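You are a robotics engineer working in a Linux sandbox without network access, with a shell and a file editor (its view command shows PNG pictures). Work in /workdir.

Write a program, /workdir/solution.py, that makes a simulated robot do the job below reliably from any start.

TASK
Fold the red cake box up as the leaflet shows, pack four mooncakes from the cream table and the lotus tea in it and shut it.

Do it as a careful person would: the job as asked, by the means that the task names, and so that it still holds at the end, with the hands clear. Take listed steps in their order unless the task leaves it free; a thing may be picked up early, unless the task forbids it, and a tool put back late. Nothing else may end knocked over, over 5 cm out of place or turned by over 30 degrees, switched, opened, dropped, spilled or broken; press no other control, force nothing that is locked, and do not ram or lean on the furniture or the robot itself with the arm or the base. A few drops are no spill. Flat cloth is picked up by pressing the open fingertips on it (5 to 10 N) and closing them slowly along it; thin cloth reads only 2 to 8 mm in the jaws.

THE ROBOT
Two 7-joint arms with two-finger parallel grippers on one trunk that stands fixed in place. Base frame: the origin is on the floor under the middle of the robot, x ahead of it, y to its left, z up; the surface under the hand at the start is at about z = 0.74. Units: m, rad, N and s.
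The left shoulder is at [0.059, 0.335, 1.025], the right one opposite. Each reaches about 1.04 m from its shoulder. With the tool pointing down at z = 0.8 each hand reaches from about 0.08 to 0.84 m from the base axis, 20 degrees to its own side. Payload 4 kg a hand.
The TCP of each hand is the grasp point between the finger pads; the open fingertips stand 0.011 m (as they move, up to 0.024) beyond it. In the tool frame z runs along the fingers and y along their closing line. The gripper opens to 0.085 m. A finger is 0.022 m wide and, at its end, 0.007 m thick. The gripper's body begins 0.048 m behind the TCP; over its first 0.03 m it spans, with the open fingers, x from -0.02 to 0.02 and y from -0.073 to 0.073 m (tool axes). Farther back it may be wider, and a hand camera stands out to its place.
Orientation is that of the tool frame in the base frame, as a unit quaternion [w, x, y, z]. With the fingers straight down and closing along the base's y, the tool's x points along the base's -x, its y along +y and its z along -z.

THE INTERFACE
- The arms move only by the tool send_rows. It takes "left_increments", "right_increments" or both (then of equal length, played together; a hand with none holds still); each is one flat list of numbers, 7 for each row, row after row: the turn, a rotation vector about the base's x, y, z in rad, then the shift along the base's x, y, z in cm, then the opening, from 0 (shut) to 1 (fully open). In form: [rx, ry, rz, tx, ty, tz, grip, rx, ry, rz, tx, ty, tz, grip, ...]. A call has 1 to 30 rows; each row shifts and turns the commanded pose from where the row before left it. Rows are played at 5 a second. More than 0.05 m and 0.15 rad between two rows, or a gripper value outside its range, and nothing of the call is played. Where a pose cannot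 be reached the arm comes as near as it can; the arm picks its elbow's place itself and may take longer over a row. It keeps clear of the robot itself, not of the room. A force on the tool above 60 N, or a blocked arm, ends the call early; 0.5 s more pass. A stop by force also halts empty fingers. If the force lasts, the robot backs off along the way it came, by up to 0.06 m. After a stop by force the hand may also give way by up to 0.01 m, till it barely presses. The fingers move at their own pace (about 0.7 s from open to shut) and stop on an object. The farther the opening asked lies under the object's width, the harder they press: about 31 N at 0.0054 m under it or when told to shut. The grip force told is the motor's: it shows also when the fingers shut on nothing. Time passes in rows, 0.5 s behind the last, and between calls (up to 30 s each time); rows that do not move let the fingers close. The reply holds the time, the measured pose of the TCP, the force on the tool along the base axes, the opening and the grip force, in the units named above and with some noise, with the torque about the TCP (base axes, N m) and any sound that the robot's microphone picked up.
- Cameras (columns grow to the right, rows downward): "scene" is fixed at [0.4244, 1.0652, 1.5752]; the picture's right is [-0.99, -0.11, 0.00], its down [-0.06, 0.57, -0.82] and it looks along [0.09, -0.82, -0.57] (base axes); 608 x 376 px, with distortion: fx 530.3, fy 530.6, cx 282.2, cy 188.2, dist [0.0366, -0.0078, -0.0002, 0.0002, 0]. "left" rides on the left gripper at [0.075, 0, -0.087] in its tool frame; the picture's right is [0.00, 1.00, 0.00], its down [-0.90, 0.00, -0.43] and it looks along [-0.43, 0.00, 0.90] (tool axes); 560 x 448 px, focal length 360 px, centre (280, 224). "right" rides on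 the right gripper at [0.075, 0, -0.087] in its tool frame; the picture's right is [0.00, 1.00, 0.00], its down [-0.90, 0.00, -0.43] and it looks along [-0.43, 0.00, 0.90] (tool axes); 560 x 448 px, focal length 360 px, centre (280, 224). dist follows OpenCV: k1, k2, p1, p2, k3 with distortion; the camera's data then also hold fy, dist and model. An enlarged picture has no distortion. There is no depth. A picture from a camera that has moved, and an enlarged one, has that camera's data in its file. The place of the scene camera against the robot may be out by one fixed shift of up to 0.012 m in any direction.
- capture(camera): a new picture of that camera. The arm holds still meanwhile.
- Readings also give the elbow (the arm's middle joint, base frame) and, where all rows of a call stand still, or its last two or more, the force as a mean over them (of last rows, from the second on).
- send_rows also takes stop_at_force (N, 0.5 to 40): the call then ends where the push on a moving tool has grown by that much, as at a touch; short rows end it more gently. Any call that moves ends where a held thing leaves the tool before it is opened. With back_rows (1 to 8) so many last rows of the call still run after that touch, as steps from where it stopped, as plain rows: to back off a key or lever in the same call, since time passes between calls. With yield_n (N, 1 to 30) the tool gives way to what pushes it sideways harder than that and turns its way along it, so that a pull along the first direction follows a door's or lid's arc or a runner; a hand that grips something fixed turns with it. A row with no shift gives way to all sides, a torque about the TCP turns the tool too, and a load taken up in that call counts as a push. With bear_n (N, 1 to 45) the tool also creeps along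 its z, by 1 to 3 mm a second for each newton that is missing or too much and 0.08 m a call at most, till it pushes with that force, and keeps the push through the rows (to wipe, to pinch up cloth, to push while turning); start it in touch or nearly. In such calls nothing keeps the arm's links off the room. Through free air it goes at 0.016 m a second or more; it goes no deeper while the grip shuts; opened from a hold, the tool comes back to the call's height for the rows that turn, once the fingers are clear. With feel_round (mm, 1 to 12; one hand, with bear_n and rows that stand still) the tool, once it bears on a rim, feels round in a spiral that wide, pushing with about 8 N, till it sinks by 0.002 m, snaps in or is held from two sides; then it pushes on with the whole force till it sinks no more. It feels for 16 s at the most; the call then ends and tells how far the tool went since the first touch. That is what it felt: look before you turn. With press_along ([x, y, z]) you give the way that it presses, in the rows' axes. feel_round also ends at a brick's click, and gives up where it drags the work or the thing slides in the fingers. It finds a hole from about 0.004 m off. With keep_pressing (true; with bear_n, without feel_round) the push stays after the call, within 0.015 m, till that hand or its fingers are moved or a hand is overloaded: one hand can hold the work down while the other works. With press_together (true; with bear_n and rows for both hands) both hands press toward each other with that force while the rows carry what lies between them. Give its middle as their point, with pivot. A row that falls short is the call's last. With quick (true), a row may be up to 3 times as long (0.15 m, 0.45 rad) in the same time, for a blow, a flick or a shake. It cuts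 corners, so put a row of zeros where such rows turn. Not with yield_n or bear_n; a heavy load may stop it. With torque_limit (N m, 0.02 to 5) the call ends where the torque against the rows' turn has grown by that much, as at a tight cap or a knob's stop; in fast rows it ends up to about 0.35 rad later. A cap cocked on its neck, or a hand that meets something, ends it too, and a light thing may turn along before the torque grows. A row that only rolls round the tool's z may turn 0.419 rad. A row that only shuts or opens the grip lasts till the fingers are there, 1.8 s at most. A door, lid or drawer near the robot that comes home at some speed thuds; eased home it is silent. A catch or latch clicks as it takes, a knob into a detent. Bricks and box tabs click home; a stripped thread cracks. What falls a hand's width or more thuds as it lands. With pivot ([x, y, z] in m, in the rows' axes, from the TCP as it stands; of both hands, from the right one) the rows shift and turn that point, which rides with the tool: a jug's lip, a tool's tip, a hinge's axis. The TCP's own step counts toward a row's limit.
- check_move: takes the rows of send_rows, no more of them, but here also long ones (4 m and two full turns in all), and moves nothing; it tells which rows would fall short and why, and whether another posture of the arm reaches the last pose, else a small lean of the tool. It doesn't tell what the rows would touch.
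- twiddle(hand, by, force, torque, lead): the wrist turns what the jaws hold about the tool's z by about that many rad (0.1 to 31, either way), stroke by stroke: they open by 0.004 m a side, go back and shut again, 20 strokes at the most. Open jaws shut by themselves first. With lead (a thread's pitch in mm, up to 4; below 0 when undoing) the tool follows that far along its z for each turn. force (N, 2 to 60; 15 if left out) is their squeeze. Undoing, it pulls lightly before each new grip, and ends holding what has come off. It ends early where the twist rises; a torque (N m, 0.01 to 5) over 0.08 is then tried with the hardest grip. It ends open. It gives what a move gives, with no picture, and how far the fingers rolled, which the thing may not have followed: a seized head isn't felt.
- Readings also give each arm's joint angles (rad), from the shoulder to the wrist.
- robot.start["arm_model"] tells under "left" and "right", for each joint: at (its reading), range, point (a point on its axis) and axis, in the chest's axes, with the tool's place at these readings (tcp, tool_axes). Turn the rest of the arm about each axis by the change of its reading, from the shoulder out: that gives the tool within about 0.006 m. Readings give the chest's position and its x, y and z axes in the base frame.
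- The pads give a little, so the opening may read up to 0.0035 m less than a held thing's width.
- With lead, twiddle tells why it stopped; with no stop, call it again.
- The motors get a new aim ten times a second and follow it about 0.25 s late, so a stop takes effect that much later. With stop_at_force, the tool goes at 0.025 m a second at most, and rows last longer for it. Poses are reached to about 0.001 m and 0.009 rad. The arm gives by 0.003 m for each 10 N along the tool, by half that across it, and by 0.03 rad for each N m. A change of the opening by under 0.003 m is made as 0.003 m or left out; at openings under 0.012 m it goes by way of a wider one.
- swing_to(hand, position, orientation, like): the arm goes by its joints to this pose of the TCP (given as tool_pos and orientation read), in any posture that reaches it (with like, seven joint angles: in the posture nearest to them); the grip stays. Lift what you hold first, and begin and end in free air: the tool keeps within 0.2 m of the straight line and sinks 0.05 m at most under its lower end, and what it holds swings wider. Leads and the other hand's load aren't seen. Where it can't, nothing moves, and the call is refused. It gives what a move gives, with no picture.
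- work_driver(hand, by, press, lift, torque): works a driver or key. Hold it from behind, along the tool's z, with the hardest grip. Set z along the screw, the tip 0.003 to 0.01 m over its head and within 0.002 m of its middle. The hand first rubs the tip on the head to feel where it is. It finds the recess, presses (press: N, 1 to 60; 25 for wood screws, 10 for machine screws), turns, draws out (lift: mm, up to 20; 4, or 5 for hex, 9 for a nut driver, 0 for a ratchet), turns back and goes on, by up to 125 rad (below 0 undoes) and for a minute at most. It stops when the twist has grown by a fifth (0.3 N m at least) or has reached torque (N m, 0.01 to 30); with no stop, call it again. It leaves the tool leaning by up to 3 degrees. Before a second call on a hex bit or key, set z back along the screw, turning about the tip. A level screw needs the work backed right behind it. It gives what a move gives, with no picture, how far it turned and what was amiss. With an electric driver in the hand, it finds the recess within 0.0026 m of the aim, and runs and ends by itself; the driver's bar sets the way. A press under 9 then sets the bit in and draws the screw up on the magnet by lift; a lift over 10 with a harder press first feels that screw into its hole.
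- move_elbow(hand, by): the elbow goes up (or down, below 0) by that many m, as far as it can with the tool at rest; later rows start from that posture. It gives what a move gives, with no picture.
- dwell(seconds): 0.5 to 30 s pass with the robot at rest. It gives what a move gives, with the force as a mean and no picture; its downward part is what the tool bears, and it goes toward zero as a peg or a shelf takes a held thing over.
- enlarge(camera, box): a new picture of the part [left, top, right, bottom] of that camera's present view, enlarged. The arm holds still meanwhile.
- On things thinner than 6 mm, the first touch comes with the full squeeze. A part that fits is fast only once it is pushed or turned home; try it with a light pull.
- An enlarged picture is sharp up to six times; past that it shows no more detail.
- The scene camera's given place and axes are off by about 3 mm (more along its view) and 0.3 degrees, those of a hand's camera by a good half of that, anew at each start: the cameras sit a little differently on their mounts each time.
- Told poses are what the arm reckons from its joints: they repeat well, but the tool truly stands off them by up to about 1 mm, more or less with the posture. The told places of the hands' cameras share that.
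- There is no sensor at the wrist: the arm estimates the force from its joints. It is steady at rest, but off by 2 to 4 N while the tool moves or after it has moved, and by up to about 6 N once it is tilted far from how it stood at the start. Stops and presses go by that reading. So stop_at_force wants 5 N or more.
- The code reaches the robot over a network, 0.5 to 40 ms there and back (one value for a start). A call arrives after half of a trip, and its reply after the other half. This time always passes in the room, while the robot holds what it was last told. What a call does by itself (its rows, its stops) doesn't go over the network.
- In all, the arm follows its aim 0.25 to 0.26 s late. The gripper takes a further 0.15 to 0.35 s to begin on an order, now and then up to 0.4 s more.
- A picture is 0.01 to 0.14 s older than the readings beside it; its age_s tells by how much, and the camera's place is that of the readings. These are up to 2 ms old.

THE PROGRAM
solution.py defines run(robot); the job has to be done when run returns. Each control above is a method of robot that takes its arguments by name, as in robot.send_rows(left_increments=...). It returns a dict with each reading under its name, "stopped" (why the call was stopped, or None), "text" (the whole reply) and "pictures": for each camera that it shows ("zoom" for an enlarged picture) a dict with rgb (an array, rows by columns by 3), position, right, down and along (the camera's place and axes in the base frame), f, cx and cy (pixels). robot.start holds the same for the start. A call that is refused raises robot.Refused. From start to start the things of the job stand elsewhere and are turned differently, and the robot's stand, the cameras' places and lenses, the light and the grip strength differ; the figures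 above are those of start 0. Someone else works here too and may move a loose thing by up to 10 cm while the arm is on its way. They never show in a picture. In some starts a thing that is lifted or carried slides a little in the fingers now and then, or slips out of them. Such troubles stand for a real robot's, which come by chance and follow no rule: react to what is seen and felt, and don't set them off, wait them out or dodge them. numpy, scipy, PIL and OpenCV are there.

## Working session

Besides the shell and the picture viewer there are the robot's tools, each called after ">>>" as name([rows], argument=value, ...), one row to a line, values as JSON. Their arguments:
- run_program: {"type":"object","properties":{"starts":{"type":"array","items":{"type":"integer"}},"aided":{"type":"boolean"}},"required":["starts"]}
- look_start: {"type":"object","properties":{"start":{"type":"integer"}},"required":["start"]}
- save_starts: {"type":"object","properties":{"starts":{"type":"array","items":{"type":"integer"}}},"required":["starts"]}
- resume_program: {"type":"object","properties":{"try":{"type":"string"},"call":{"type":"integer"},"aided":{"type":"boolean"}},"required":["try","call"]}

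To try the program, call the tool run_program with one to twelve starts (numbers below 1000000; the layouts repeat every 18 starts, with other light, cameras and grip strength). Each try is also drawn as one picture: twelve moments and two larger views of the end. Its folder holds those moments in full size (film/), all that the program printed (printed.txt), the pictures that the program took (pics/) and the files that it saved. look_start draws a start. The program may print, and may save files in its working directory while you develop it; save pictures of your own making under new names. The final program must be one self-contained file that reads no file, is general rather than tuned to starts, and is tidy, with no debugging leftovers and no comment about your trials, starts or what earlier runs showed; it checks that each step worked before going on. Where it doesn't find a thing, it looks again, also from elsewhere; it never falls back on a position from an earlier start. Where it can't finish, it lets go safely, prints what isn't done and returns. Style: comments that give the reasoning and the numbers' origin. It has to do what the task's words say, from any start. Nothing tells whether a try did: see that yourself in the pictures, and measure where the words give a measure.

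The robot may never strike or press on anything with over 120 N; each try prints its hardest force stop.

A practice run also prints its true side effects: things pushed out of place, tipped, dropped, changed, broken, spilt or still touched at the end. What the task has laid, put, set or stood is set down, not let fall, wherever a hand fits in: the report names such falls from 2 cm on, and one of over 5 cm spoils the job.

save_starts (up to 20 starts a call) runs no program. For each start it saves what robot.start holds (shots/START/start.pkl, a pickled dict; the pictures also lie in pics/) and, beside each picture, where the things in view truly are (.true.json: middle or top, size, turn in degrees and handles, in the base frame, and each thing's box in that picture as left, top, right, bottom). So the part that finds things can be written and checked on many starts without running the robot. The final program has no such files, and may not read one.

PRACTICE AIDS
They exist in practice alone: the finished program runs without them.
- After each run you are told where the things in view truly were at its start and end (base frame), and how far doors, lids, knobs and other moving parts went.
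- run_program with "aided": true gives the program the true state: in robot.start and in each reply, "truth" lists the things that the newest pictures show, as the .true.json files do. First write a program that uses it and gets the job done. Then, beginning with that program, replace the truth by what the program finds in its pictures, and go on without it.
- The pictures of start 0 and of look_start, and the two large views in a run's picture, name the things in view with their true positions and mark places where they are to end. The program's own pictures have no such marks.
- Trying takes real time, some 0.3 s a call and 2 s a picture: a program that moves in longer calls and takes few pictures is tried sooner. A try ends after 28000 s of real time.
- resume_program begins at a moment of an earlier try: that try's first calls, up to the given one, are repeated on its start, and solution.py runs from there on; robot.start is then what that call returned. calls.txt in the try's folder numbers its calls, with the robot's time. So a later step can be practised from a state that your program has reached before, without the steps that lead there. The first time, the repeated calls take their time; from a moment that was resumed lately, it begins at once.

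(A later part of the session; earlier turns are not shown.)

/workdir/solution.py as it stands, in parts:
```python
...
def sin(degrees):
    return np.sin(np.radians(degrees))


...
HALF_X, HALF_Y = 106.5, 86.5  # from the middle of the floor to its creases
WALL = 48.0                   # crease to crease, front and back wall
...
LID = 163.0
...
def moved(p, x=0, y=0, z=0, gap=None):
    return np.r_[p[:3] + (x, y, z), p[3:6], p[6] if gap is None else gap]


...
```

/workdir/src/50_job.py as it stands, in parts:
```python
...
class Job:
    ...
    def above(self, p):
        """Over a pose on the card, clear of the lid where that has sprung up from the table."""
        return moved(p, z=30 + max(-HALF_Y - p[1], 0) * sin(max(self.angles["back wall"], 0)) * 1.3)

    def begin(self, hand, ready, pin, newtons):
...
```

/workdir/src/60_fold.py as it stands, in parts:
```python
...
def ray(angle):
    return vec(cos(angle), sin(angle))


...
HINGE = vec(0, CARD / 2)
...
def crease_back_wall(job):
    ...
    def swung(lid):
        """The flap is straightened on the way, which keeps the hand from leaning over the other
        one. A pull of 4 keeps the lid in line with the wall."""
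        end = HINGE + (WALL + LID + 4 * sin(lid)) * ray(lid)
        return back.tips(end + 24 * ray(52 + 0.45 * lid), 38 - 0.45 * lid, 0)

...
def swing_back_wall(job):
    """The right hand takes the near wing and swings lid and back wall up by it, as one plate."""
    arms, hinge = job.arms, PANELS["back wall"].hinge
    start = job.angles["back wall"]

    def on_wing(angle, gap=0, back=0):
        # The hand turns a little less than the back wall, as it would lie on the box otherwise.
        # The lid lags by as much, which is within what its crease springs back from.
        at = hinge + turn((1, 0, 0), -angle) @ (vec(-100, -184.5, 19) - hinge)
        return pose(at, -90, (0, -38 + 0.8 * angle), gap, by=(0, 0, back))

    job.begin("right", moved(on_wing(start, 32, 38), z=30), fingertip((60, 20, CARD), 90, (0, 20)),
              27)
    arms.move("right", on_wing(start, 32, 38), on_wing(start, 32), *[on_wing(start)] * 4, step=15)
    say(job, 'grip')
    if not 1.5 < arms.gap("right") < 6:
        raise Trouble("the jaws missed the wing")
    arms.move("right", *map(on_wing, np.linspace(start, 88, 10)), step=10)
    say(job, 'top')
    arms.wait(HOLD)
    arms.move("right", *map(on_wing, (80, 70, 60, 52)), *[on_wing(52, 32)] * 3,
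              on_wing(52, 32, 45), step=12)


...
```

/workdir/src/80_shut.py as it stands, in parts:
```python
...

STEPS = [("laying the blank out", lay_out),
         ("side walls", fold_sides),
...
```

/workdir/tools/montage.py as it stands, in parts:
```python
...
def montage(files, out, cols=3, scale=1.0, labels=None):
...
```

```bash
cd /workdir; grep -n -B14 -A22 "slipped out on the way" runs/076_start9/log.txt | cut -c1-210; grep -h "held thing left" runs/07[6-9]*/log.txt | cut -c1-120 | head -20
```

```text
64-   over 116 aim 120 is 116.4 [-11.7  26.8] [-1.1 -3.7  2.4] [556.2  82.9  -2.2]
65-look #221 t=415 p28 [557.   85.6  -2.1] err[-2.   0.6 -0.1] f=67/67
66-== flaps #221 t=415 real 934
67-  grip    #227 l [61.6 10.4  5.6] F[-0.3 -0.5 27.3] g0.0/16 r [-100.1 -182.6   19.9] F[ 1.8 -0.1 -1.5] g3.1/20
68-  top     #228 l [60.7 11.3  5.8] F[-2.   2.2 27.5] g0.0/15 r [-103.   -73.8   99.9] F[-3.3 -3.9 -5.5] g3.1/21
69-look #234 t=446 p30 [557.2  85.9  -2.8] err[-1.8 -0.1  0.2] bw=36/36
70-== back #234 t=446 real 1005
71-   item 120 cake [ -37.6 -419.4] 31 (52, 52, 27) 0.99 yaw -176 pitch 0 err[-0.5 -2.2]
72-   item 35 cake [ -38.4 -419.2] 23 (52, 52, 27) 1.08 yaw -177 pitch 0 err[-1.2 -2. ]
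73-   grip 46.8: 47.9 2.8, 47.9 2.8
74-   !! #245 t=458.9 ['stopped in row 5 (right hand): the held thing left the tool; the commanded pose is now the measured one']
75-  carried #247 r [-58.  -31.   74.7] F[-1.2  0.7 -1.5] g46.9/0
76-   jawcam cake 281 279 0.00
77-   in jaws? 0.0 0.00024340663
78:Trouble in fetch: the cake slipped out on the way
79-look #252 t=469 p36 [556.7  86.9  -2.9] err[-2.3  0.9  0.1] bw=36/36
80-   items c[-155.  252.]err[-237.     9.2] c[ 80. 255.]err[-2.2  0.4] c[ 347. -361.]err[1.9 2.8] t[ 174. -157.]err[-2.1  2.2] -2
81-   item 120 cake [ 345.6 -366.3] 35 (52, 52, 27) 0.97 yaw -174 pitch 18 err[ 0.2 -2.5]
82-   item 35 cake [ 346.2 -366. ] 32 (52, 52, 27) 0.93 yaw -174 pitch 18 err[ 0.9 -2.3]
83-   grip 46.8: 47.9 2.3, 47.9 2.8
84-  carried #264 r [-56.6 -30.6  78.2] F[-1.8  0.5  0.2] g47.9/2
85-   jawcam cake 282 279 1.00
86-   !! #267 t=492.8 ['stopped in row 1 (right hand): the held thing left the tool; the commanded pose is now the measured one']
87-  down    #268 r [-56.1 -30.1  17.1] F[-2.4 -0.3  4.4] g47.9/2
88-look #272 t=498 p41 [557.   86.9  -2.9] err[-2.   0.9  0.1] bw=36/36
89-   items c[-155.  252.]err[-237.     9.2] c[ 80. 255.]err[-2.2  0.4] c[-64. -29.]err[-4.1  0.2] t[ 175. -156.]err[-1.6  2.7] -3
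90-   item 120 cake [-151.5  254.1] 45 (52, 52, 27) 1.01 yaw 185 pitch 0 err[0.5 1.3]
91-   item 35 cake [-152.8  253.7] 44 (52, 52, 27) 1.09 yaw 185 pitch 0 err[-0.7  1. ]
92-   grip 46.8: 47.6 1.7, 47.6 1.7
93-  carried #283 l [ 1.  -3.9 73.9] F[ 0.4  0.5 -0.2] g47.6/2
94-   jawcam cake 281 277 0.70
95-  down    #286 l [ 0.3 -4.  13.3] F[-0.5 -0.9  1. ] g47.6/2
96-look #290 t=521 p46 [557.2  86.4  -2.9] err[-1.8  0.4  0.1] bw=36/?
97-   items c[ 80. 255.]err[-2.2  0.4] c[-63. -28.]err[-3.  1.] c[-2. -2.]err[-2.7  2. ] t[ 174. -157.]err[-2.  2.] -3
98-   item 120 cake [ 82.7 256.8] -2 (52, 52, 27) 0.96 yaw 183 pitch 0 err[0.9 1.6]
99-   item 35 cake [ 81.8 256.5] 2 (52, 52, 27) 0.79 yaw 183 pitch 0 err[-0.1  1.4]
100-   grip 46.8: 47.9 3.1, 47.9 2.0
   !! #108 t=208.8 ['stopped in row 13 (left hand): the held thing left the tool; the commanded pose is now the measured
   !! #283 t=512.0 ['stopped in row 1 (left hand): the held thing left the tool; the commanded pose is now the measured 
   !! #302 t=536.0 ['stopped in row 1 (left hand): the held thing left the tool; the commanded pose is now the measured 
   !! #345 t=597.6 ['stopped in row 3 (right hand): the held thing left the tool; the commanded pose is now the measured
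   !! #404 t=707.4 ['stopped in row 3 (right hand): the held thing left the tool; the commanded pose is now the measured
   !! #297 t=535.8 ['stopped in row 1 (right hand): the held thing left the tool; the commanded pose is now the measured
   !! #410 t=683.4 ['stopped in row 3 (right hand): the held thing left the tool; the commanded pose is now the measured
   !! #369 t=671.7 ['stopped in row 3 (left hand): the held thing left the tool; the commanded pose is now the measured 
   !! #116 t=237.2 ['stopped in row 13 (left hand): the held thing left the tool; the commanded pose is now the measured
   !! #293 t=544.3 ['stopped in row 1 (left hand): the held thing left the tool; the commanded pose is now the measured 
   !! #309 t=559.7 ['stopped in row 1 (left hand): the held thing left the tool; the commanded pose is now the measured 
   !! #351 t=619.4 ['stopped in row 3 (left hand): the held thing left the tool; the commanded pose is now the measured 
   !! #286 t=534.0 ['stopped in row 1 (right hand): the held thing left the tool; the commanded pose is now the measured
   !! #116 t=223.5 ['stopped in row 3 (left hand): the held thing left the tool; the commanded pose is now the measured 
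   !! #287 t=541.1 ['stopped in row 1 (right hand): the held thing left the tool; the commanded pose is now the measured
   !! #348 t=625.0 ['stopped in row 1 (left hand): the held thing left the tool; the commanded pose is now the measured 
   !! #387 t=684.8 ['stopped in row 3 (left hand): the held thing left the tool; the commanded pose is now the measured 
   !! #390 t=687.7 ['stopped in row 4 (right hand): the held thing left the tool; the commanded pose is now the measured
   !! #313 t=564.5 ['stopped in row 1 (left hand): the held thing left the tool; the commanded pose is now the measured 
   !! #245 t=458.9 ['stopped in row 5 (right hand): the held thing left the tool; the commanded pose is now the measured
```

```bash
cd /workdir; sed -n 100,160p runs/076_start9/log.txt | cut -c1-210; cat runs/076_start9/printed.txt | tail -5; ls runs/076_start9; tail -5 runs/076_start9/calls.txt
```

```text
   grip 46.8: 47.9 3.1, 47.9 2.0
  carried #301 l [-54.2  39.   74.5] F[ 0.4 -2.2  0.1] g47.9/2
   jawcam cake 282 282 1.00
  down    #304 l [-53.7  39.4  13.2] F[ 0.3 -1.  -0.7] g47.9/2
look #308 t=544 p51 [557.2  86.6  -2.9] err[-1.8  0.6  0.1] bw=36/?
   items c[-63. -28.]err[-3.1  1.1] c[-1. -3.]err[-2.3  2.1] c[-56.  41.]err[-1.4  1.9] t[ 174. -157.]err[-2.1  2.5] -2
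   item 120 tea [ 178.4 -160.5] 155 (50, 40, 28) 1.01 yaw -114 pitch 1 err[ 2.2 -1.8] 0
   item 36 tea [ 178.5 -160.7] 156 (50, 40, 28) 0.98 yaw -112 pitch 2 err[ 2.3 -1.9] 1
   grip 37.8: 40.1 17.1, 40.1 16.9
  carried #319 r [ 58.6 -32.8  73.6] F[-1.1  1.2 -0.1] g40.1/17
   jawcam tea 281 277 0.52
  down    #322 r [ 59.  -32.6  12.9] F[-1.2  1.3  0.5] g40.1/18
look #326 t=572 p56 [557.7  87.1  -2.9] err[-1.3  1.1  0.1] bw=36/?
   items c[-64. -29.]err[-3.2  0.6] c[-2. -3.]err[-2.6  2.2] c[-57.  41.]err[-1.7  2.2] t[ 56. -32.]err[ 0.  -0.1] 0
look #341 t=591 p66 [558.   86.1  -2.9] err[-1.   0.1  0.1]
   items c[ -37. -415.]err[0.9 3.9] c[-64. -27.]err[-2.9  1.2] c[-2. -2.]err[-2.   1.9] c[-57.  42.]err[-1.5  2.1] t[ 55. -32.]err[-0.5 -0.5] 0
   off [('right', array([-3. ,  0.6, -0.3]))]
   item 120 cake [ -38.4 -421.6] 43 (52, 52, 27) 1.20 yaw -176 pitch 0 err[-0.8 -3. ]
   item 35 cake [ -38.9 -421.6] 42 (52, 52, 27) 1.09 yaw -177 pitch 0 err[-1.3 -2.9]
   grip 46.8: 47.6 1.2, 47.6 1.1
  carried #354 r [54.5 37.3 75.1] F[0.2 0.1 0.6] g47.6/2
   jawcam cake 278 279 1.00
  down    #357 r [54.  37.4 12.7] F[-0.5  0.5  0.6] g47.6/2
   off [('left', array([0.8, 2.9, 0.5]))]
look #362 t=620 p71 [557.7  86.6  -2.9] err[-1.3  0.6  0.1] bw=36/?
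   items c[-63. -28.]err[-2.9  1.1] c[-2. -2.]err[-2.1  2.5] c[52. 39.]err[-0.9  1.9] c[-56.  41.]err[-1.1  1.9] t[ 56. -32.]err[0.2 0.2] 0
== packed #362 t=620 real 1304
  under   #365 l [-0.4 89.2 41.8] F[1.8 1.4 1.3] g0.0/20 r [  -0.2 -130.4  101.2] F[ 0.6 -1.7 -1.5] g70.0/0
  over    #366 l [ 0.8 90.9 41.7] F[2.1 4.4 1.3] g0.0/20 r [  0.3 -54.4  55.7] F[-1.1 -3.4  2.3] g72.1/1
  left off #367 l [ -0.1 103.   99.8] F[ 2.4  1.7 -0.1] g38.4/0 r [ -0.4 -53.9  54.9] F[-1.1 -1.5  0.9] g71.1/0
   peek #368 [2.1 3.5] (0, 0) fw=89 wt=91 iw=88 bw=91 l=71 f=67 fbe=93 nw=89 nbe=94
  flap    #369 l [-0.4 64.5 99.4] F[ 2.7  4.5 -0.3] g38.8/1 r [ -0.3 -54.5  56.4] F[-1.9 -2.2  2.8] g72.1/2
   peek #370 [2.1 3.5] (0, 0) fw=89 wt=91 iw=88 bw=88 l=72 f=104 fbe=90 nw=89 nbe=94
  rolled  #371 l [-0.5 53.1 82.6] F[ 0.6  3.7 -0.3] g38.8/1 r [ -0.1 -54.6  55.2] F[-1.7 -2.4  1.1] g71.1/1
   peek #372 [2.1 3.5] (0, 0) fw=89 wt=91 iw=88 bw=88 l=74 f=107 fbe=90 nw=89 nbe=94
  down    #373 l [-0.3 53.7 72.3] F[1.5 3.7 1.3] g39.4/2 r [  0.1 -54.2  53.5] F[-1.7 -3.9  2.5] g71.7/2
   peek #374 [2.1 3.5] (0, 0) fw=89 wt=91 iw=88 bw=87 l=79 f=107 fbe=90 nw=89 nbe=94
  down2   #375 l [-0.6 55.8 62.5] F[1.2 3.7 1.4] g39.1/2 r [  0.1 -52.8  51.4] F[ 0.5 -2.4  5.4] g72.4/4
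   peek #376 [2.1 3.5] (0, 0) fw=89 wt=91 iw=88 bw=87 l=83 f=106 fbe=90 nw=89 nbe=94
  out     #377 l [-0.6 76.  65.7] F[ 1.2 -0.6 -0.6] g38.4/0 r [  0.2 -52.1  50.7] F[ 0.8 -1.   4.9] g71.7/1
   peek #378 [2.1 3.5] (0, 0) fw=89 wt=91 iw=88 bw=89 l=83 f=94 fbe=90 nw=89 nbe=94
   !! #379 t=646.6 ['stopped in row 4 (right hand): the held thing left the tool; the commanded pose is now the measured one']
  shut    #380 l [ 0.3 79.3 36.3] F[0.8 0.4 1.9] g38.4/0 r [  0.1 -49.6  44.1] F[-0.8 -2.   1.6] g70.4/0
   peek #381 [2.1 4.5] (0, 0) fw=89 wt=91 iw=88 bw=90 l=91 f=89 fbe=90 nw=89 nbe=94
look #387 t=661 p80 [557.   86.6  -2.8] err[-3.  -4.4  0.2] bw=94/90 l=78/92 (f 88)
slant #390 t=664 p82 [557.   86.6  -2.8] err[-3.  -4.4  0.2] bw=92/90 l=87/92 f=67/88
== shut #390 t=664 real 1424
DONE
calls.txt
film
film.png
joints.txt
log.txt
looks.txt
pics
printed.txt
solution.py
states.txt
truth.txt
387 660.9 s capture
388 663.7 s send_rows
389 663.7 s capture
390 663.7 s capture
391 666.6 s send_rows
```

```bash
cd /workdir; python3 - <<'E'
import re
def sub(f,a,b):
    s=open(f).read(); assert s.count(a)==1,(f,a,s.count(a)); open(f,'w').write(s.replace(a,b))
sub('src/50_job.py','''        """Over a pose on the card, clear of the lid where that has sprung up from the table."""
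        return moved(p, z=30 + max(-HALF_Y - p[1], 0) * sin(max(self.angles["back wall"], 0)) * 1.3)
''','''        """30 over a pose on the card, or over the lid where that has sprung up from the table."""
        slope = np.tan(np.radians(np.clip(self.angles["back wall"], 0, 45)))
        return moved(p, z=30 + max(-HALF_Y - p[1], 0) * slope)
''')
sub('src/60_fold.py','''        one. A pull of 4 keeps the lid in line with the wall."""
        end = HINGE + (WALL + LID + 4 * sin(lid)) * ray(lid)''','''        one. Aiming 3 too far pulls with some 9 N, which keeps the lid in line with the wall."""
        end = HINGE + (WALL + LID + 3 * sin(lid)) * ray(lid)''')
sub('src/60_fold.py','''    """The right hand takes the near wing and swings lid and back wall up by it, as one plate."""''',
'''    """Opens the box for packing: the right hand takes the near wing, and by it swings lid and back
    wall up again, as one plate."""''')
sub('src/80_shut.py','''STEPS = [("laying''','''# The folds follow the order of the leaflet's pictures.
STEPS = [("laying''')
E
python3 tools/build.py; python3 tools/names.py; awk 'length>100' solution.py; wc -l solution.py; grep -n "print(" solution.py; grep -n -i -E "trial|start [0-9]|earlier|debug|truth|open\(" solution.py
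```

```text
undefined set()
unused {'run', '__init__', '_'}
1627 solution.py
725:            print(f"Trouble in {step.__name__}: {trouble}")
1623:            print(f"Giving up, as {trouble}. Not done: {', '.join(name for name, _ in STEPS[k:])}.")
1626:        print("The box is folded, packed and shut.")
```

>>> run_program(starts=[207,210,212,199,200,201])

```text
start 207: the program ran to its end; ended at 702 s after 385 calls; force stops 0; side effects: none; picture: runs/083_start207/film.png
truly, at the start (base frame, m): red cake box middle [0.546, 0.074, 0.741], turned 157.0 degrees; mooncake middle [0.883, -0.294, 0.753], turned -122.0 degrees; red cake box inside top [0.545, 0.072, 0.743], turned 157.0 degrees; mooncake middle [0.652, 0.337, 0.753], turned -37.0 degrees; mooncake middle [0.418, 0.347, 0.753], turned -81.0 degrees; mooncake middle [0.5, -0.329, 0.753], turned -58.0 degrees; lotus tea middle [0.725, -0.081, 0.754], turned 155.0 degrees; red cake box left lid wing middle [0.571, -0.176, 0.741], turned to 0.0 degrees (shut 90.0, open 0.0); red cake box lid middle [0.461, -0.126, 0.741], turned to 0.0 degrees (shut 90.0, open 0.0); red cake box lid flap middle [0.422, -0.219, 0.741], turned to 0.0 degrees (shut 90.0, open 0.0); red cake box left back ear middle [0.623, -0.079, 0.741], turned to 0.0 degrees (shut 90.0, open 0.0); red cake box back wall middle [0.502, -0.029, 0.741], turned to -0.0 degrees (shut 90.0, open 0.0); red cake box right front ear middle [0.469, 0.228, 0.741], turned to -0.0 degrees (shut 90.0, open 0.0); red cake box right lid wing middle [0.349, -0.082, 0.741], turned to 0.0 degrees (shut 90.0, open 0.0); red cake box wall top middle [0.599, 0.201, 0.741], turned to -0.0 degrees (shut 90.0, open 0.0); red cake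 box front wall middle [0.589, 0.176, 0.741], turned to -0.0 degrees (shut 90.0, open 0.0)
truly, at the end (base frame, m): red cake box middle [0.551, 0.089, 0.741], turned 177.0 degrees; red cake box wall top middle [0.555, 0.172, 0.79], turned to 89.5 degrees (shut 90.0, open 0.0); red cake box lid middle [0.551, 0.082, 0.786], turned to 94.6 degrees (shut 90.0, open 0.0); red cake box front wall middle [0.555, 0.176, 0.766], turned to 89.4 degrees (shut 90.0, open 0.0); red cake box right lid wing middle [0.449, 0.089, 0.767], turned to 88.9 degrees (shut 90.0, open 0.0); red cake box right side middle [0.445, 0.094, 0.766], turned to 89.6 degrees (shut 90.0, open 0.0); red cake box left side middle [0.658, 0.084, 0.766], turned to 89.6 degrees (shut 90.0, open 0.0); red cake box back wall middle [0.547, 0.001, 0.766], turned to 87.7 degrees (shut 90.0, open 0.0); box leaflet middle [0.91, 0.11, 0.873], turned -92.0 degrees
truly, parts that move: red cake box left lid wing turns from 90 (shut) to 0 (open) degrees: 0 at the start, 0 to 159 on the way, 91.9 at the end; red cake box lid turns from 90 (shut) to 0 (open) degrees: 0 at the start, -14.4 to 94.6 on the way, 94.6 at the end; red cake box lid flap turns from 90 (shut) to 0 (open) degrees: 0 at the start, -3 to 117.1 on the way, 85.1 at the end; red cake box left back ear turns from 90 (shut) to 0 (open) degrees: 0 at the start, -18.9 to 155.7 on the way, 89.4 at the end; red cake box back wall turns from 90 (shut) to 0 (open) degrees: -0 at the start, -1.7 to 90.6 on the way, 87.7 at the end; red cake box right front ear turns from 90 (shut) to 0 (open) degrees: -0 at the start, -17.6 to 152 on the way, 89.6 at the end; red cake box right lid wing turns from 90 (shut) to 0 (open) degrees: 0 at the start, 0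 to 159.3 on the way, 88.9 at the end; red cake box wall top turns from 90 (shut) to 0 (open) degrees: -0 at the start, -0.3 to 89.8 on the way, 89.5 at the end
The box is folded, packed and shut.

start 210: the program ran to its end; ended at 741 s after 406 calls; force stops 0; side effects: none; picture: runs/083_start210/film.png
truly, at the start (base frame, m): red cake box middle [0.616, 0.074, 0.741], turned -169.0 degrees; mooncake middle [0.595, -0.334, 0.753], turned -174.0 degrees; red cake box inside top [0.616, 0.073, 0.743], turned -169.0 degrees; mooncake middle [0.479, 0.355, 0.753], turned -94.0 degrees; mooncake middle [0.483, -0.37, 0.753], turned -13.0 degrees; mooncake middle [0.397, 0.365, 0.753], turned -112.0 degrees; lotus tea middle [0.682, -0.356, 0.754], turned 97.0 degrees; red cake box right front ear middle [0.467, 0.161, 0.741], turned to -0.0 degrees (shut 90.0, open 0.0); red cake box front wall middle [0.595, 0.183, 0.741], turned to -0.0 degrees (shut 90.0, open 0.0); red cake box wall top middle [0.59, 0.21, 0.741], turned to -0.0 degrees (shut 90.0, open 0.0); red cake box inner wall middle [0.585, 0.237, 0.741], turned to -0.0 degrees (shut 90.0, open 0.0); red cake box right side middle [0.488, 0.05, 0.741], turned to 0.0 degrees (shut 90.0, open 0.0); red cake box right lid wing middle [0.538, -0.163, 0.741], turned to 0.0 degrees (shut 90.0, open 0.0); red cake box right back ear middle [0.508, -0.058, 0.741], turned to 0.0 degrees (shut 90.0, open 0.0); red cake box lid middle [0.656, -0.138, 0.741], turned to 0.0 degrees (shut 90.0, open 0.0); red cake box lid flap middle [0.675, -0.237, 0.741], turned to 0.0 degrees (shut 90.0, open 0.0)
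truly, at the end (base frame, m): red cake box middle [0.513, 0.05, 0.741], turned -179.0 degrees; red cake box wall top middle [0.511, 0.133, 0.789], turned to 91.1 degrees (shut 90.0, open 0.0); red cake box lid middle [0.513, 0.043, 0.786], turned to 94.2 degrees (shut 90.0, open 0.0); red cake box front wall middle [0.511, 0.137, 0.766], turned to 89.4 degrees (shut 90.0, open 0.0); red cake box inner wall middle [0.511, 0.13, 0.766], turned to 88.1 degrees (shut 90.0, open 0.0); red cake box right lid wing middle [0.411, 0.044, 0.767], turned to 89.9 degrees (shut 90.0, open 0.0); red cake box left side middle [0.619, 0.052, 0.766], turned to 89.6 degrees (shut 90.0, open 0.0); red cake box right side middle [0.406, 0.048, 0.766], turned to 89.6 degrees (shut 90.0, open 0.0); red cake box back wall middle [0.515, -0.037, 0.766], turned to 88.1 degrees (shut 90.0, open 0.0)
truly, parts that move: red cake box right front ear turns from 90 (shut) to 0 (open) degrees: -0 at the start, -16.9 to 152.3 on the way, 89.6 at the end; red cake box front wall turns from 90 (shut) to 0 (open) degrees: -0 at the start, -0 to 93.4 on the way, 89.4 at the end; red cake box wall top turns from 90 (shut) to 0 (open) degrees: -0 at the start, -0.1 to 92.3 on the way, 91.1 at the end; red cake box inner wall turns from 90 (shut) to 0 (open) degrees: -0 at the start, -0 to 110.2 on the way, 88.1 at the end; red cake box right side turns from 90 (shut) to 0 (open) degrees: 0 at the start, 0 to 142.2 on the way, 89.6 at the end; red cake box right lid wing turns from 90 (shut) to 0 (open) degrees: 0 at the start, 0 to 158.9 on the way, 89.9 at the end; red cake box right back ear turns from 90 (shut) to 0 (open) degrees: 0 at the start, -16.9 to 155.9 on the way, 89.5 at the end; red cake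 box lid turns from 90 (shut) to 0 (open) degrees: 0 at the start, -9.1 to 94.2 on the way, 94.2 at the end
The box is folded, packed and shut.

start 212: the program ran to its end; ended at 739 s after 383 calls; force stops 0; side effects: none; picture: runs/083_start212/film.png
truly, at the start (base frame, m): red cake box middle [0.541, 0.159, 0.741], turned 167.0 degrees; mooncake middle [0.698, -0.118, 0.753], turned 32.0 degrees; red cake box inside top [0.541, 0.157, 0.743], turned 167.0 degrees; mooncake middle [0.577, 0.444, 0.753], turned -72.0 degrees; mooncake middle [0.597, -0.328, 0.753], turned 79.0 degrees; mooncake middle [0.454, 0.453, 0.753], turned -128.0 degrees; lotus tea middle [0.813, -0.245, 0.754], turned 85.0 degrees; red cake box inner wall middle [0.577, 0.32, 0.741], turned to -0.0 degrees (shut 90.0, open 0.0); red cake box wall top middle [0.571, 0.294, 0.741], turned to -0.0 degrees (shut 90.0, open 0.0); red cake box front wall middle [0.565, 0.267, 0.741], turned to -0.0 degrees (shut 90.0, open 0.0); red cake box right front ear middle [0.438, 0.297, 0.741], turned to -0.0 degrees (shut 90.0, open 0.0); red cake box right side middle [0.414, 0.187, 0.741], turned to 0.0 degrees (shut 90.0, open 0.0); red cake box left front ear middle [0.693, 0.24, 0.741], turned to -0.0 degrees (shut 90.0, open 0.0); red cake box left side middle [0.669, 0.13, 0.741], turned to 0.0 degrees (shut 90.0, open 0.0); red cake box back wall middle [0.517, 0.051, 0.741], turned to -0.0 degrees (shut 90.0, open 0.0); red cake box right back ear middle [0.39, 0.08, 0.741], turned to 0.0 degrees (shut 90.0, open 0.0)
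truly, at the end (base frame, m): red cake box wall top middle [0.513, 0.151, 0.79], turned to 86.3 degrees (shut 90.0, open 0.0); red cake box lid middle [0.511, 0.061, 0.787], turned to 94.1 degrees (shut 90.0, open 0.0); red cake box inner wall middle [0.513, 0.148, 0.766], turned to 92.8 degrees (shut 90.0, open 0.0); red cake box front wall middle [0.513, 0.155, 0.766], turned to 89.4 degrees (shut 90.0, open 0.0); red cake box right lid wing middle [0.409, 0.066, 0.768], turned to 89.7 degrees (shut 90.0, open 0.0); red cake box right side middle [0.404, 0.07, 0.766], turned to 89.5 degrees (shut 90.0, open 0.0); red cake box left side middle [0.618, 0.066, 0.766], turned to 89.5 degrees (shut 90.0, open 0.0); red cake box back wall middle [0.509, -0.02, 0.766], turned to 87.9 degrees (shut 90.0, open 0.0); box leaflet middle [0.874, 0.136, 0.873], turned -98.0 degrees
truly, parts that move: red cake box inner wall turns from 90 (shut) to 0 (open) degrees: -0 at the start, -0.2 to 114.8 on the way, 92.8 at the end; red cake box wall top turns from 90 (shut) to 0 (open) degrees: -0 at the start, -0.2 to 86.6 on the way, 86.3 at the end; red cake box front wall turns from 90 (shut) to 0 (open) degrees: -0 at the start, -0 to 93.9 on the way, 89.4 at the end; red cake box right front ear turns from 90 (shut) to 0 (open) degrees: -0 at the start, -11.2 to 149.4 on the way, 89.6 at the end; red cake box right side turns from 90 (shut) to 0 (open) degrees: 0 at the start, 0 to 139.9 on the way, 89.5 at the end; red cake box left front ear turns from 90 (shut) to 0 (open) degrees: -0 at the start, -16.4 to 152.1 on the way, 89.6 at the end; red cake box left side turns from 90 (shut) to 0 (open) degrees: 0 at the start, 0 to 142.1 on the way, 89.5 at the end; red cake box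 back wall turns from 90 (shut) to 0 (open) degrees: -0 at the start, -1.6 to 90.7 on the way, 87.9 at the end
The box is folded, packed and shut.

start 199: the program ran to its end; ended at 744 s after 415 calls; force stops 0; side effects: none; picture: runs/083_start199/film.png
truly, at the start (base frame, m): red cake box middle [0.528, 0.014, 0.741], turned 149.0 degrees; mooncake middle [0.499, 0.341, 0.753], turned -63.0 degrees; red cake box inside top [0.528, 0.013, 0.743], turned 149.0 degrees; mooncake middle [0.562, -0.398, 0.753], turned -17.0 degrees; mooncake middle [0.403, 0.312, 0.753], turned -74.0 degrees; mooncake middle [0.728, -0.349, 0.753], turned 50.0 degrees; lotus tea middle [0.668, -0.224, 0.754], turned 149.0 degrees; red cake box right front ear middle [0.474, 0.178, 0.741], turned to -0.0 degrees (shut 90.0, open 0.0); red cake box inner wall middle [0.613, 0.156, 0.741], turned to -0.0 degrees (shut 90.0, open 0.0); red cake box wall top middle [0.599, 0.133, 0.741], turned to -0.0 degrees (shut 90.0, open 0.0); red cake box front wall middle [0.585, 0.109, 0.741], turned to -0.0 degrees (shut 90.0, open 0.0); red cake box right side middle [0.416, 0.081, 0.741], turned to 0.0 degrees (shut 90.0, open 0.0); red cake box left lid wing middle [0.52, -0.236, 0.741], turned to 0.0 degrees (shut 90.0, open 0.0); red cake box lid flap middle [0.366, -0.258, 0.741], turned to 0.0 degrees (shut 90.0, open 0.0); red cake box lid middle [0.418, -0.172, 0.741], turned to 0.0 degrees (shut 90.0, open 0.0); red cake box left back ear middle [0.584, -0.147, 0.741], turned to 0.0 degrees (shut 90.0, open 0.0)
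truly, at the end (base frame, m): red cake box middle [0.5, 0.095, 0.741], turned -179.0 degrees; red cake box inside top [0.5, 0.093, 0.743], turned -179.0 degrees; red cake box wall top middle [0.499, 0.178, 0.789], turned to 93.9 degrees (shut 90.0, open 0.0); red cake box lid middle [0.5, 0.088, 0.786], turned to 94.8 degrees (shut 90.0, open 0.0); red cake box front wall middle [0.499, 0.182, 0.766], turned to 89.4 degrees (shut 90.0, open 0.0); red cake box inner wall middle [0.499, 0.175, 0.765], turned to 85.3 degrees (shut 90.0, open 0.0); red cake box right lid wing middle [0.398, 0.089, 0.767], turned to 91.0 degrees (shut 90.0, open 0.0); red cake box left side middle [0.606, 0.096, 0.766], turned to 89.8 degrees (shut 90.0, open 0.0); red cake box right side middle [0.393, 0.093, 0.766], turned to 89.8 degrees (shut 90.0, open 0.0); red cake box back wall middle [0.501, 0.007, 0.766], turned to 87.5 degrees (shut 90.0, open 0.0); box leaflet middle [0.854, 0.065, 0.873], turned -79.0 degrees
truly, parts that move: red cake box right front ear turns from 90 (shut) to 0 (open) degrees: -0 at the start, -22.2 to 154.9 on the way, 89.6 at the end; red cake box inner wall turns from 90 (shut) to 0 (open) degrees: -0 at the start, -0.1 to 109.5 on the way, 85.3 at the end; red cake box wall top turns from 90 (shut) to 0 (open) degrees: -0 at the start, -0.1 to 97.3 on the way, 93.9 at the end; red cake box front wall turns from 90 (shut) to 0 (open) degrees: -0 at the start, -0 to 93.4 on the way, 89.4 at the end; red cake box right side turns from 90 (shut) to 0 (open) degrees: 0 at the start, 0 to 144.1 on the way, 89.8 at the end; red cake box left lid wing turns from 90 (shut) to 0 (open) degrees: 0 at the start, 0 to 158.8 on the way, 92.1 at the end; red cake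 box lid flap turns from 90 (shut) to 0 (open) degrees: 0 at the start, -3 to 119.5 on the way, 84.9 at the end; red cake box lid turns from 90 (shut) to 0 (open) degrees: 0 at the start, -4.8 to 94.8 on the way, 94.8 at the end
The box is folded, packed and shut.

start 200: the program ran to its end; ended at 698 s after 382 calls; force stops 0; side effects: none; picture: runs/083_start200/film.png
truly, at the start (base frame, m): red cake box middle [0.515, 0.061, 0.741], turned 158.0 degrees; mooncake middle [0.475, -0.367, 0.753], turned -21.0 degrees; red cake box inside top [0.515, 0.059, 0.743], turned 158.0 degrees; mooncake middle [0.594, -0.32, 0.753], turned -9.0 degrees; mooncake middle [0.529, 0.374, 0.753], turned -43.0 degrees; mooncake middle [0.381, 0.288, 0.753], turned -111.0 degrees; lotus tea middle [0.763, -0.411, 0.754], turned 40.0 degrees; red cake box right side middle [0.394, 0.111, 0.741], turned to 0.0 degrees (shut 90.0, open 0.0); red cake box right front ear middle [0.437, 0.215, 0.741], turned to -0.0 degrees (shut 90.0, open 0.0); red cake box left lid wing middle [0.543, -0.188, 0.741], turned to 0.0 degrees (shut 90.0, open 0.0); red cake box front wall middle [0.557, 0.164, 0.741], turned to -0.0 degrees (shut 90.0, open 0.0); red cake box right back ear middle [0.353, 0.009, 0.741], turned to 0.0 degrees (shut 90.0, open 0.0); red cake box lid middle [0.433, -0.139, 0.741], turned to 0.0 degrees (shut 90.0, open 0.0); red cake box lid flap middle [0.394, -0.232, 0.741], turned to 0.0 degrees (shut 90.0, open 0.0); red cake box wall top middle [0.568, 0.189, 0.741], turned to -0.0 degrees (shut 90.0, open 0.0); red cake box back wall middle [0.473, -0.041, 0.741], turned to -0.0 degrees (shut 90.0, open 0.0)
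truly, at the end (base frame, m): red cake box middle [0.51, 0.067, 0.741], turned 178.0 degrees; red cake box wall top middle [0.513, 0.151, 0.79], turned to 85.8 degrees (shut 90.0, open 0.0); red cake box lid middle [0.509, 0.06, 0.786], turned to 94.5 degrees (shut 90.0, open 0.0); red cake box inner wall middle [0.513, 0.147, 0.766], turned to 93.4 degrees (shut 90.0, open 0.0); red cake box front wall middle [0.513, 0.154, 0.766], turned to 89.4 degrees (shut 90.0, open 0.0); red cake box right lid wing middle [0.407, 0.067, 0.768], turned to 90.0 degrees (shut 90.0, open 0.0); red cake box left lid wing middle [0.61, 0.059, 0.768], turned to 92.4 degrees (shut 90.0, open 0.0); red cake box right side middle [0.403, 0.071, 0.766], turned to 89.6 degrees (shut 90.0, open 0.0); red cake box left side middle [0.616, 0.063, 0.766], turned to 89.6 degrees (shut 90.0, open 0.0); red cake box back wall middle [0.506, -0.02, 0.766], turned to 87.7 degrees (shut 90.0, open 0.0); box leaflet middle [0.813, -0.029, 0.873], turned -92.0 degrees
truly, parts that move: red cake box right side turns from 90 (shut) to 0 (open) degrees: 0 at the start, 0 to 142.7 on the way, 89.6 at the end; red cake box right front ear turns from 90 (shut) to 0 (open) degrees: -0 at the start, -18.3 to 151.2 on the way, 89.6 at the end; red cake box left lid wing turns from 90 (shut) to 0 (open) degrees: 0 at the start, 0 to 159.4 on the way, 92.4 at the end; red cake box front wall turns from 90 (shut) to 0 (open) degrees: -0 at the start, -0 to 93.8 on the way, 89.4 at the end; red cake box right back ear turns from 90 (shut) to 0 (open) degrees: 0 at the start, -18.3 to 151.4 on the way, 89.4 at the end; red cake box lid turns from 90 (shut) to 0 (open) degrees: 0 at the start, -4.5 to 94.5 on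 the way, 94.5 at the end; red cake box lid flap turns from 90 (shut) to 0 (open) degrees: 0 at the start, -3.8 to 117.7 on the way, 85.2 at the end; red cake box wall top turns from 90 (shut) to 0 (open) degrees: -0 at the start, -0.2 to 86.3 on the way, 85.8 at the end
The box is folded, packed and shut.

start 201: the program ran to its end; ended at 742 s after 409 calls; force stops 0; side effects: none; picture: runs/083_start201/film.png
truly, at the start (base frame, m): red cake box middle [0.489, 0.016, 0.741], turned -159.0 degrees; mooncake middle [0.617, -0.411, 0.753], turned -147.0 degrees; red cake box inside top [0.49, 0.014, 0.743], turned -159.0 degrees; mooncake middle [0.58, 0.302, 0.753], turned -53.0 degrees; mooncake middle [0.46, 0.339, 0.753], turned -90.0 degrees; mooncake middle [0.478, -0.378, 0.753], turned -11.0 degrees; lotus tea middle [0.75, -0.256, 0.754], turned 103.0 degrees; red cake box right lid wing middle [0.453, -0.232, 0.741], turned to 0.0 degrees (shut 90.0, open 0.0); red cake box lid middle [0.565, -0.187, 0.741], turned to 0.0 degrees (shut 90.0, open 0.0); red cake box back wall middle [0.528, -0.088, 0.741], turned to -0.0 degrees (shut 90.0, open 0.0); red cake box right back ear middle [0.406, -0.133, 0.741], turned to 0.0 degrees (shut 90.0, open 0.0); red cake box lid flap middle [0.6, -0.282, 0.741], turned to 0.0 degrees (shut 90.0, open 0.0); red cake box left lid wing middle [0.679, -0.148, 0.741], turned to 0.0 degrees (shut 90.0, open 0.0); red cake box left back ear middle [0.65, -0.042, 0.741], turned to 0.0 degrees (shut 90.0, open 0.0); red cake box front wall middle [0.45, 0.119, 0.741], turned to -0.0 degrees (shut 90.0, open 0.0); red cake box right side middle [0.367, -0.03, 0.741], turned to 0.0 degrees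 (shut 90.0, open 0.0)
truly, at the end (base frame, m): red cake box middle [0.504, 0.045, 0.741], turned -177.0 degrees; red cake box wall top middle [0.5, 0.128, 0.79], turned to 84.4 degrees (shut 90.0, open 0.0); red cake box lid middle [0.504, 0.039, 0.786], turned to 92.7 degrees (shut 90.0, open 0.0); red cake box inner wall middle [0.5, 0.124, 0.767], turned to 94.7 degrees (shut 90.0, open 0.0); red cake box front wall middle [0.5, 0.132, 0.766], turned to 89.4 degrees (shut 90.0, open 0.0); red cake box right lid wing middle [0.402, 0.037, 0.767], turned to 89.1 degrees (shut 90.0, open 0.0); red cake box left side middle [0.61, 0.05, 0.766], turned to 89.4 degrees (shut 90.0, open 0.0); red cake box right side middle [0.397, 0.04, 0.766], turned to 89.4 degrees (shut 90.0, open 0.0); red cake box back wall middle [0.508, -0.042, 0.766], turned to 89.6 degrees (shut 90.0, open 0.0); box leaflet middle [0.851, 0.062, 0.873], turned -83.0 degrees
truly, parts that move: red cake box right lid wing turns from 90 (shut) to 0 (open) degrees: 0 at the start, 0 to 160.8 on the way, 89.1 at the end; red cake box lid turns from 90 (shut) to 0 (open) degrees: 0 at the start, -12.7 to 92.7 on the way, 92.7 at the end; red cake box back wall turns from 90 (shut) to 0 (open) degrees: -0 at the start, -1.5 to 90.6 on the way, 89.6 at the end; red cake box right back ear turns from 90 (shut) to 0 (open) degrees: 0 at the start, -17.4 to 156.1 on the way, 89.6 at the end; red cake box lid flap turns from 90 (shut) to 0 (open) degrees: 0 at the start, -3.6 to 115.9 on the way, 87.4 at the end; red cake box left lid wing turns from 90 (shut) to 0 (open) degrees: 0 at the start, 0 to 157.3 on the way, 91.3 at the end; red cake box left back ear turns from 90 (shut) to 0 (open)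 degrees: 0 at the start, -17.8 to 154 on the way, 89.6 at the end; red cake box front wall turns from 90 (shut) to 0 (open) degrees: -0 at the start, -0 to 96 on the way, 89.4 at the end
Trouble in crease_back_wall: the jaws missed the flap
The box is folded, packed and shut.
```

```bash
cd /workdir; cp solution.py dev/final_b.py; rm -rf dev/src_083; cp -r src dev/src_083; ls runs/083_start201/pics | wc -l; ls runs/083_start201/pics | tail -12; cat tools/montage.py; awk '{print $1,$2,$4}' runs/083_start201/calls.txt | sed -n 165,260p | tr '\n' ';'
```

```text
120
435_left.json
435_left.png
436_right.json
436_right.png
453_left.json
453_left.png
454_right.json
454_right.png
457_left.json
457_left.png
458_right.json
458_right.png
import sys
from PIL import Image, ImageDraw
def montage(files, out, cols=3, scale=1.0, labels=None):
    ims=[Image.open(f).convert('RGB') for f in files]
    ims=[i.resize((int(i.width*scale),int(i.height*scale)),Image.LANCZOS) for i in ims]
    w=max(i.width for i in ims); h=max(i.height for i in ims)
    rows=(len(ims)+cols-1)//cols
    M=Image.new('RGB',(w*cols,h*rows))
    for k,i in enumerate(ims):
        M.paste(i,((k%cols)*w,(k//cols)*h))
        d=ImageDraw.Draw(M); t=labels[k] if labels else files[k][-28:]
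        d.rectangle([(k%cols)*w,(k//cols)*h,(k%cols)*w+6*len(t)+4,(k//cols)*h+12],fill=(0,0,0))
        d.text(((k%cols)*w+2,(k//cols)*h),t,fill=(255,255,0))
    M.save(out)
if __name__=='__main__':
    montage(sys.argv[4:],sys.argv[1],int(sys.argv[2]),float(sys.argv[3]))
165 304.9 send_rows;166 306.8 send_rows;167 309.7 send_rows;168 310.8 send_rows;169 312.7 send_rows;170 313.6 send_rows;171 316.3 send_rows;172 321.8 dwell;173 323.7 send_rows;174 325.2 send_rows;175 327.4 send_rows;176 328.9 send_rows;177 330.4 send_rows;178 331.1 send_rows;179 331.8 send_rows;180 335.1 send_rows;181 337.0 send_rows;182 340.5 send_rows;183 340.5 capture;184 340.5 capture;185 344.1 send_rows;186 345.5 send_rows;187 347.0 send_rows;188 348.7 send_rows;189 349.6 send_rows;190 350.3 send_rows;191 352.1 send_rows;192 353.9 send_rows;193 354.9 send_rows;194 357.0 send_rows;195 358.3 send_rows;196 360.2 send_rows;197 361.3 send_rows;198 363.8 send_rows;199 369.3 dwell;200 371.9 send_rows;201 373.6 send_rows;202 376.3 send_rows;203 377.8 send_rows;204 379.3 send_rows;205 380.0 send_rows;206 383.3 send_rows;207 387.0 send_rows;208 390.5 send_rows;209 396.0 dwell;210 399.7 send_rows;211 403.2 send_rows;212 408.7 dwell;213 412.6 send_rows;214 414.4 send_rows;215 417.7 send_rows;216 417.7 capture;217 417.8 capture;218 422.7 send_rows;219 424.5 send_rows;220 426.2 send_rows;221 427.1 send_rows;222 427.8 send_rows;223 428.5 send_rows;224 430.1 send_rows;225 431.8 send_rows;226 432.7 send_rows;227 434.8 send_rows;228 436.1 send_rows;229 437.8 send_rows;230 438.7 send_rows;231 442.2 send_rows;232 444.3 send_rows;233 449.8 dwell;234 452.3 send_rows;235 454.1 send_rows;236 458.4 send_rows;237 458.5 capture;238 458.5 capture;239 463.9 send_rows;240 465.5 send_rows;241 467.2 send_rows;242 468.1 send_rows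;243 468.8 send_rows;244 469.5 send_rows;245 471.0 send_rows;246 472.7 send_rows;247 473.4 send_rows;248 475.7 send_rows;249 476.8 send_rows;250 478.5 send_rows;251 479.4 send_rows;252 483.1 send_rows;253 485.3 send_rows;254 490.8 dwell;255 493.8 send_rows;256 495.7 send_rows;257 500.3 send_rows;258 500.3 capture;259 500.3 capture;260 503.3 send_rows;
```

View /workdir/runs/083_start201/film.png

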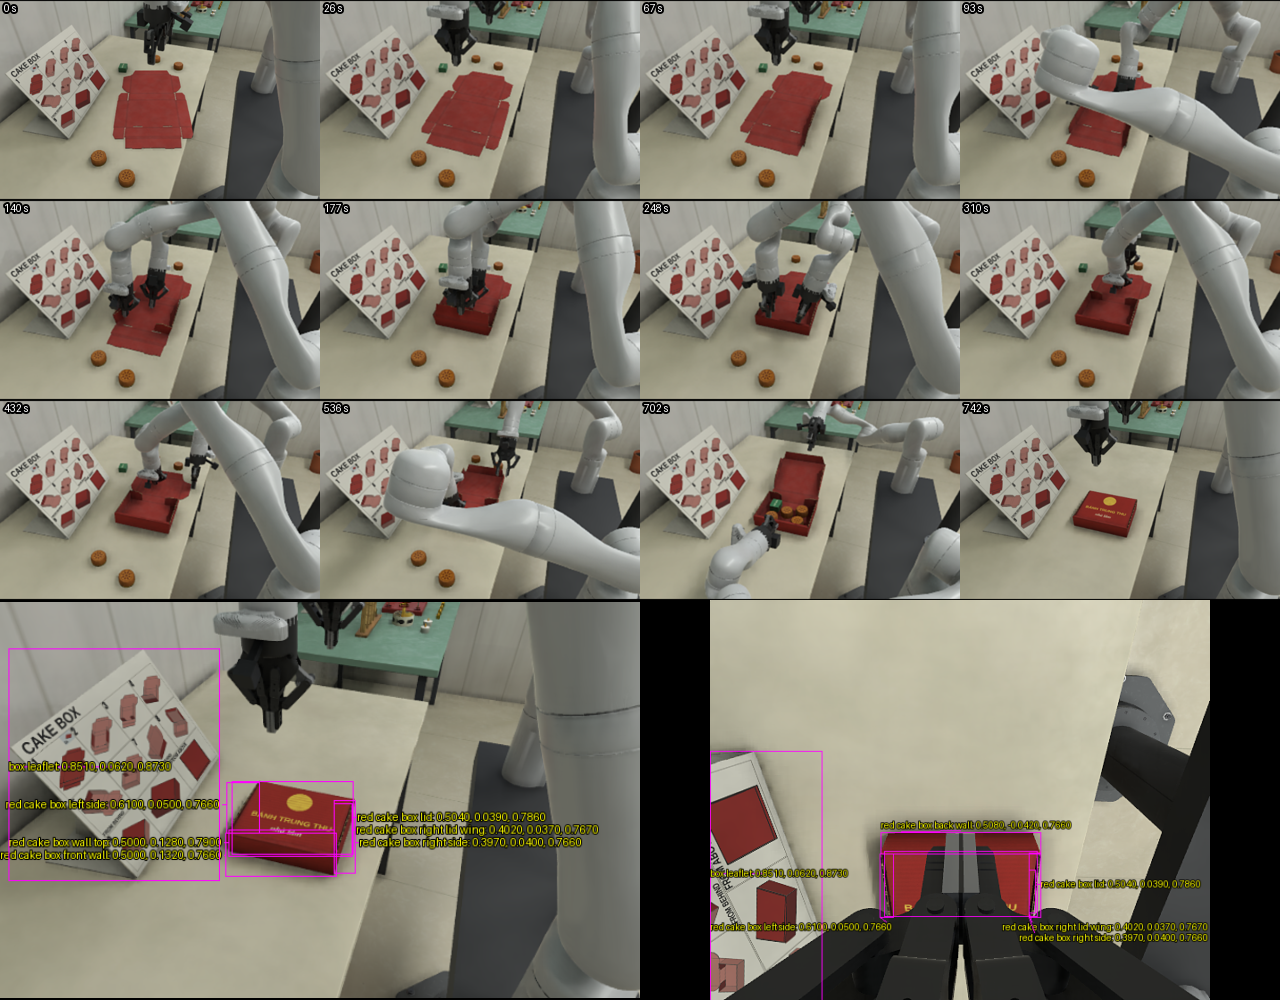

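```bash
cd /workdir; cat > tools/ends.py <<'E'
"""ends.py run -> view/m.png: the packed box and both low views of the shut box, for each start"""
import sys,glob,os
sys.path.insert(0,'/workdir/tools')
from montage import montage
from PIL import Image
files=[];labels=[]
for d in sorted(glob.glob(f'/workdir/runs/{sys.argv[1]}_*')):
    p=sorted(glob.glob(d+'/pics/*.png'),key=lambda f:int(os.path.basename(f).split('_')[0]))
    for f in (p[-6],p[-2],p[-1]):
        files.append(f); labels.append(d.split('_')[-1]+' '+os.path.basename(f))
montage(files,'/workdir/view/m.png',6,0.58,labels)
E
python3 tools/ends.py 083; ls runs/083_start201/pics/*.png | xargs -n1 basename | tr '\n' ' '
```

```text
000_left.png 000_right.png 000_scene.png 002_left.png 003_right.png 005_left.png 006_right.png 009_left.png 010_right.png 025_left.png 026_right.png 054_left.png 055_right.png 082_left.png 083_right.png 106_left.png 107_right.png 130_left.png 131_right.png 170_left.png 171_right.png 190_left.png 191_right.png 218_left.png 219_right.png 255_left.png 256_right.png 278_left.png 279_right.png 300_left.png 301_right.png 317_left.png 318_right.png 331_left.png 332_right.png 337_right.png 339_right.png 353_left.png 354_right.png 358_right.png 360_right.png 374_left.png 375_right.png 378_left.png 381_left.png 390_left.png 395_left.png 396_right.png 399_left.png 401_left.png 415_left.png 416_right.png 419_right.png 421_right.png 435_left.png 436_right.png 453_left.png 454_right.png 457_left.png 458_right.png 
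```

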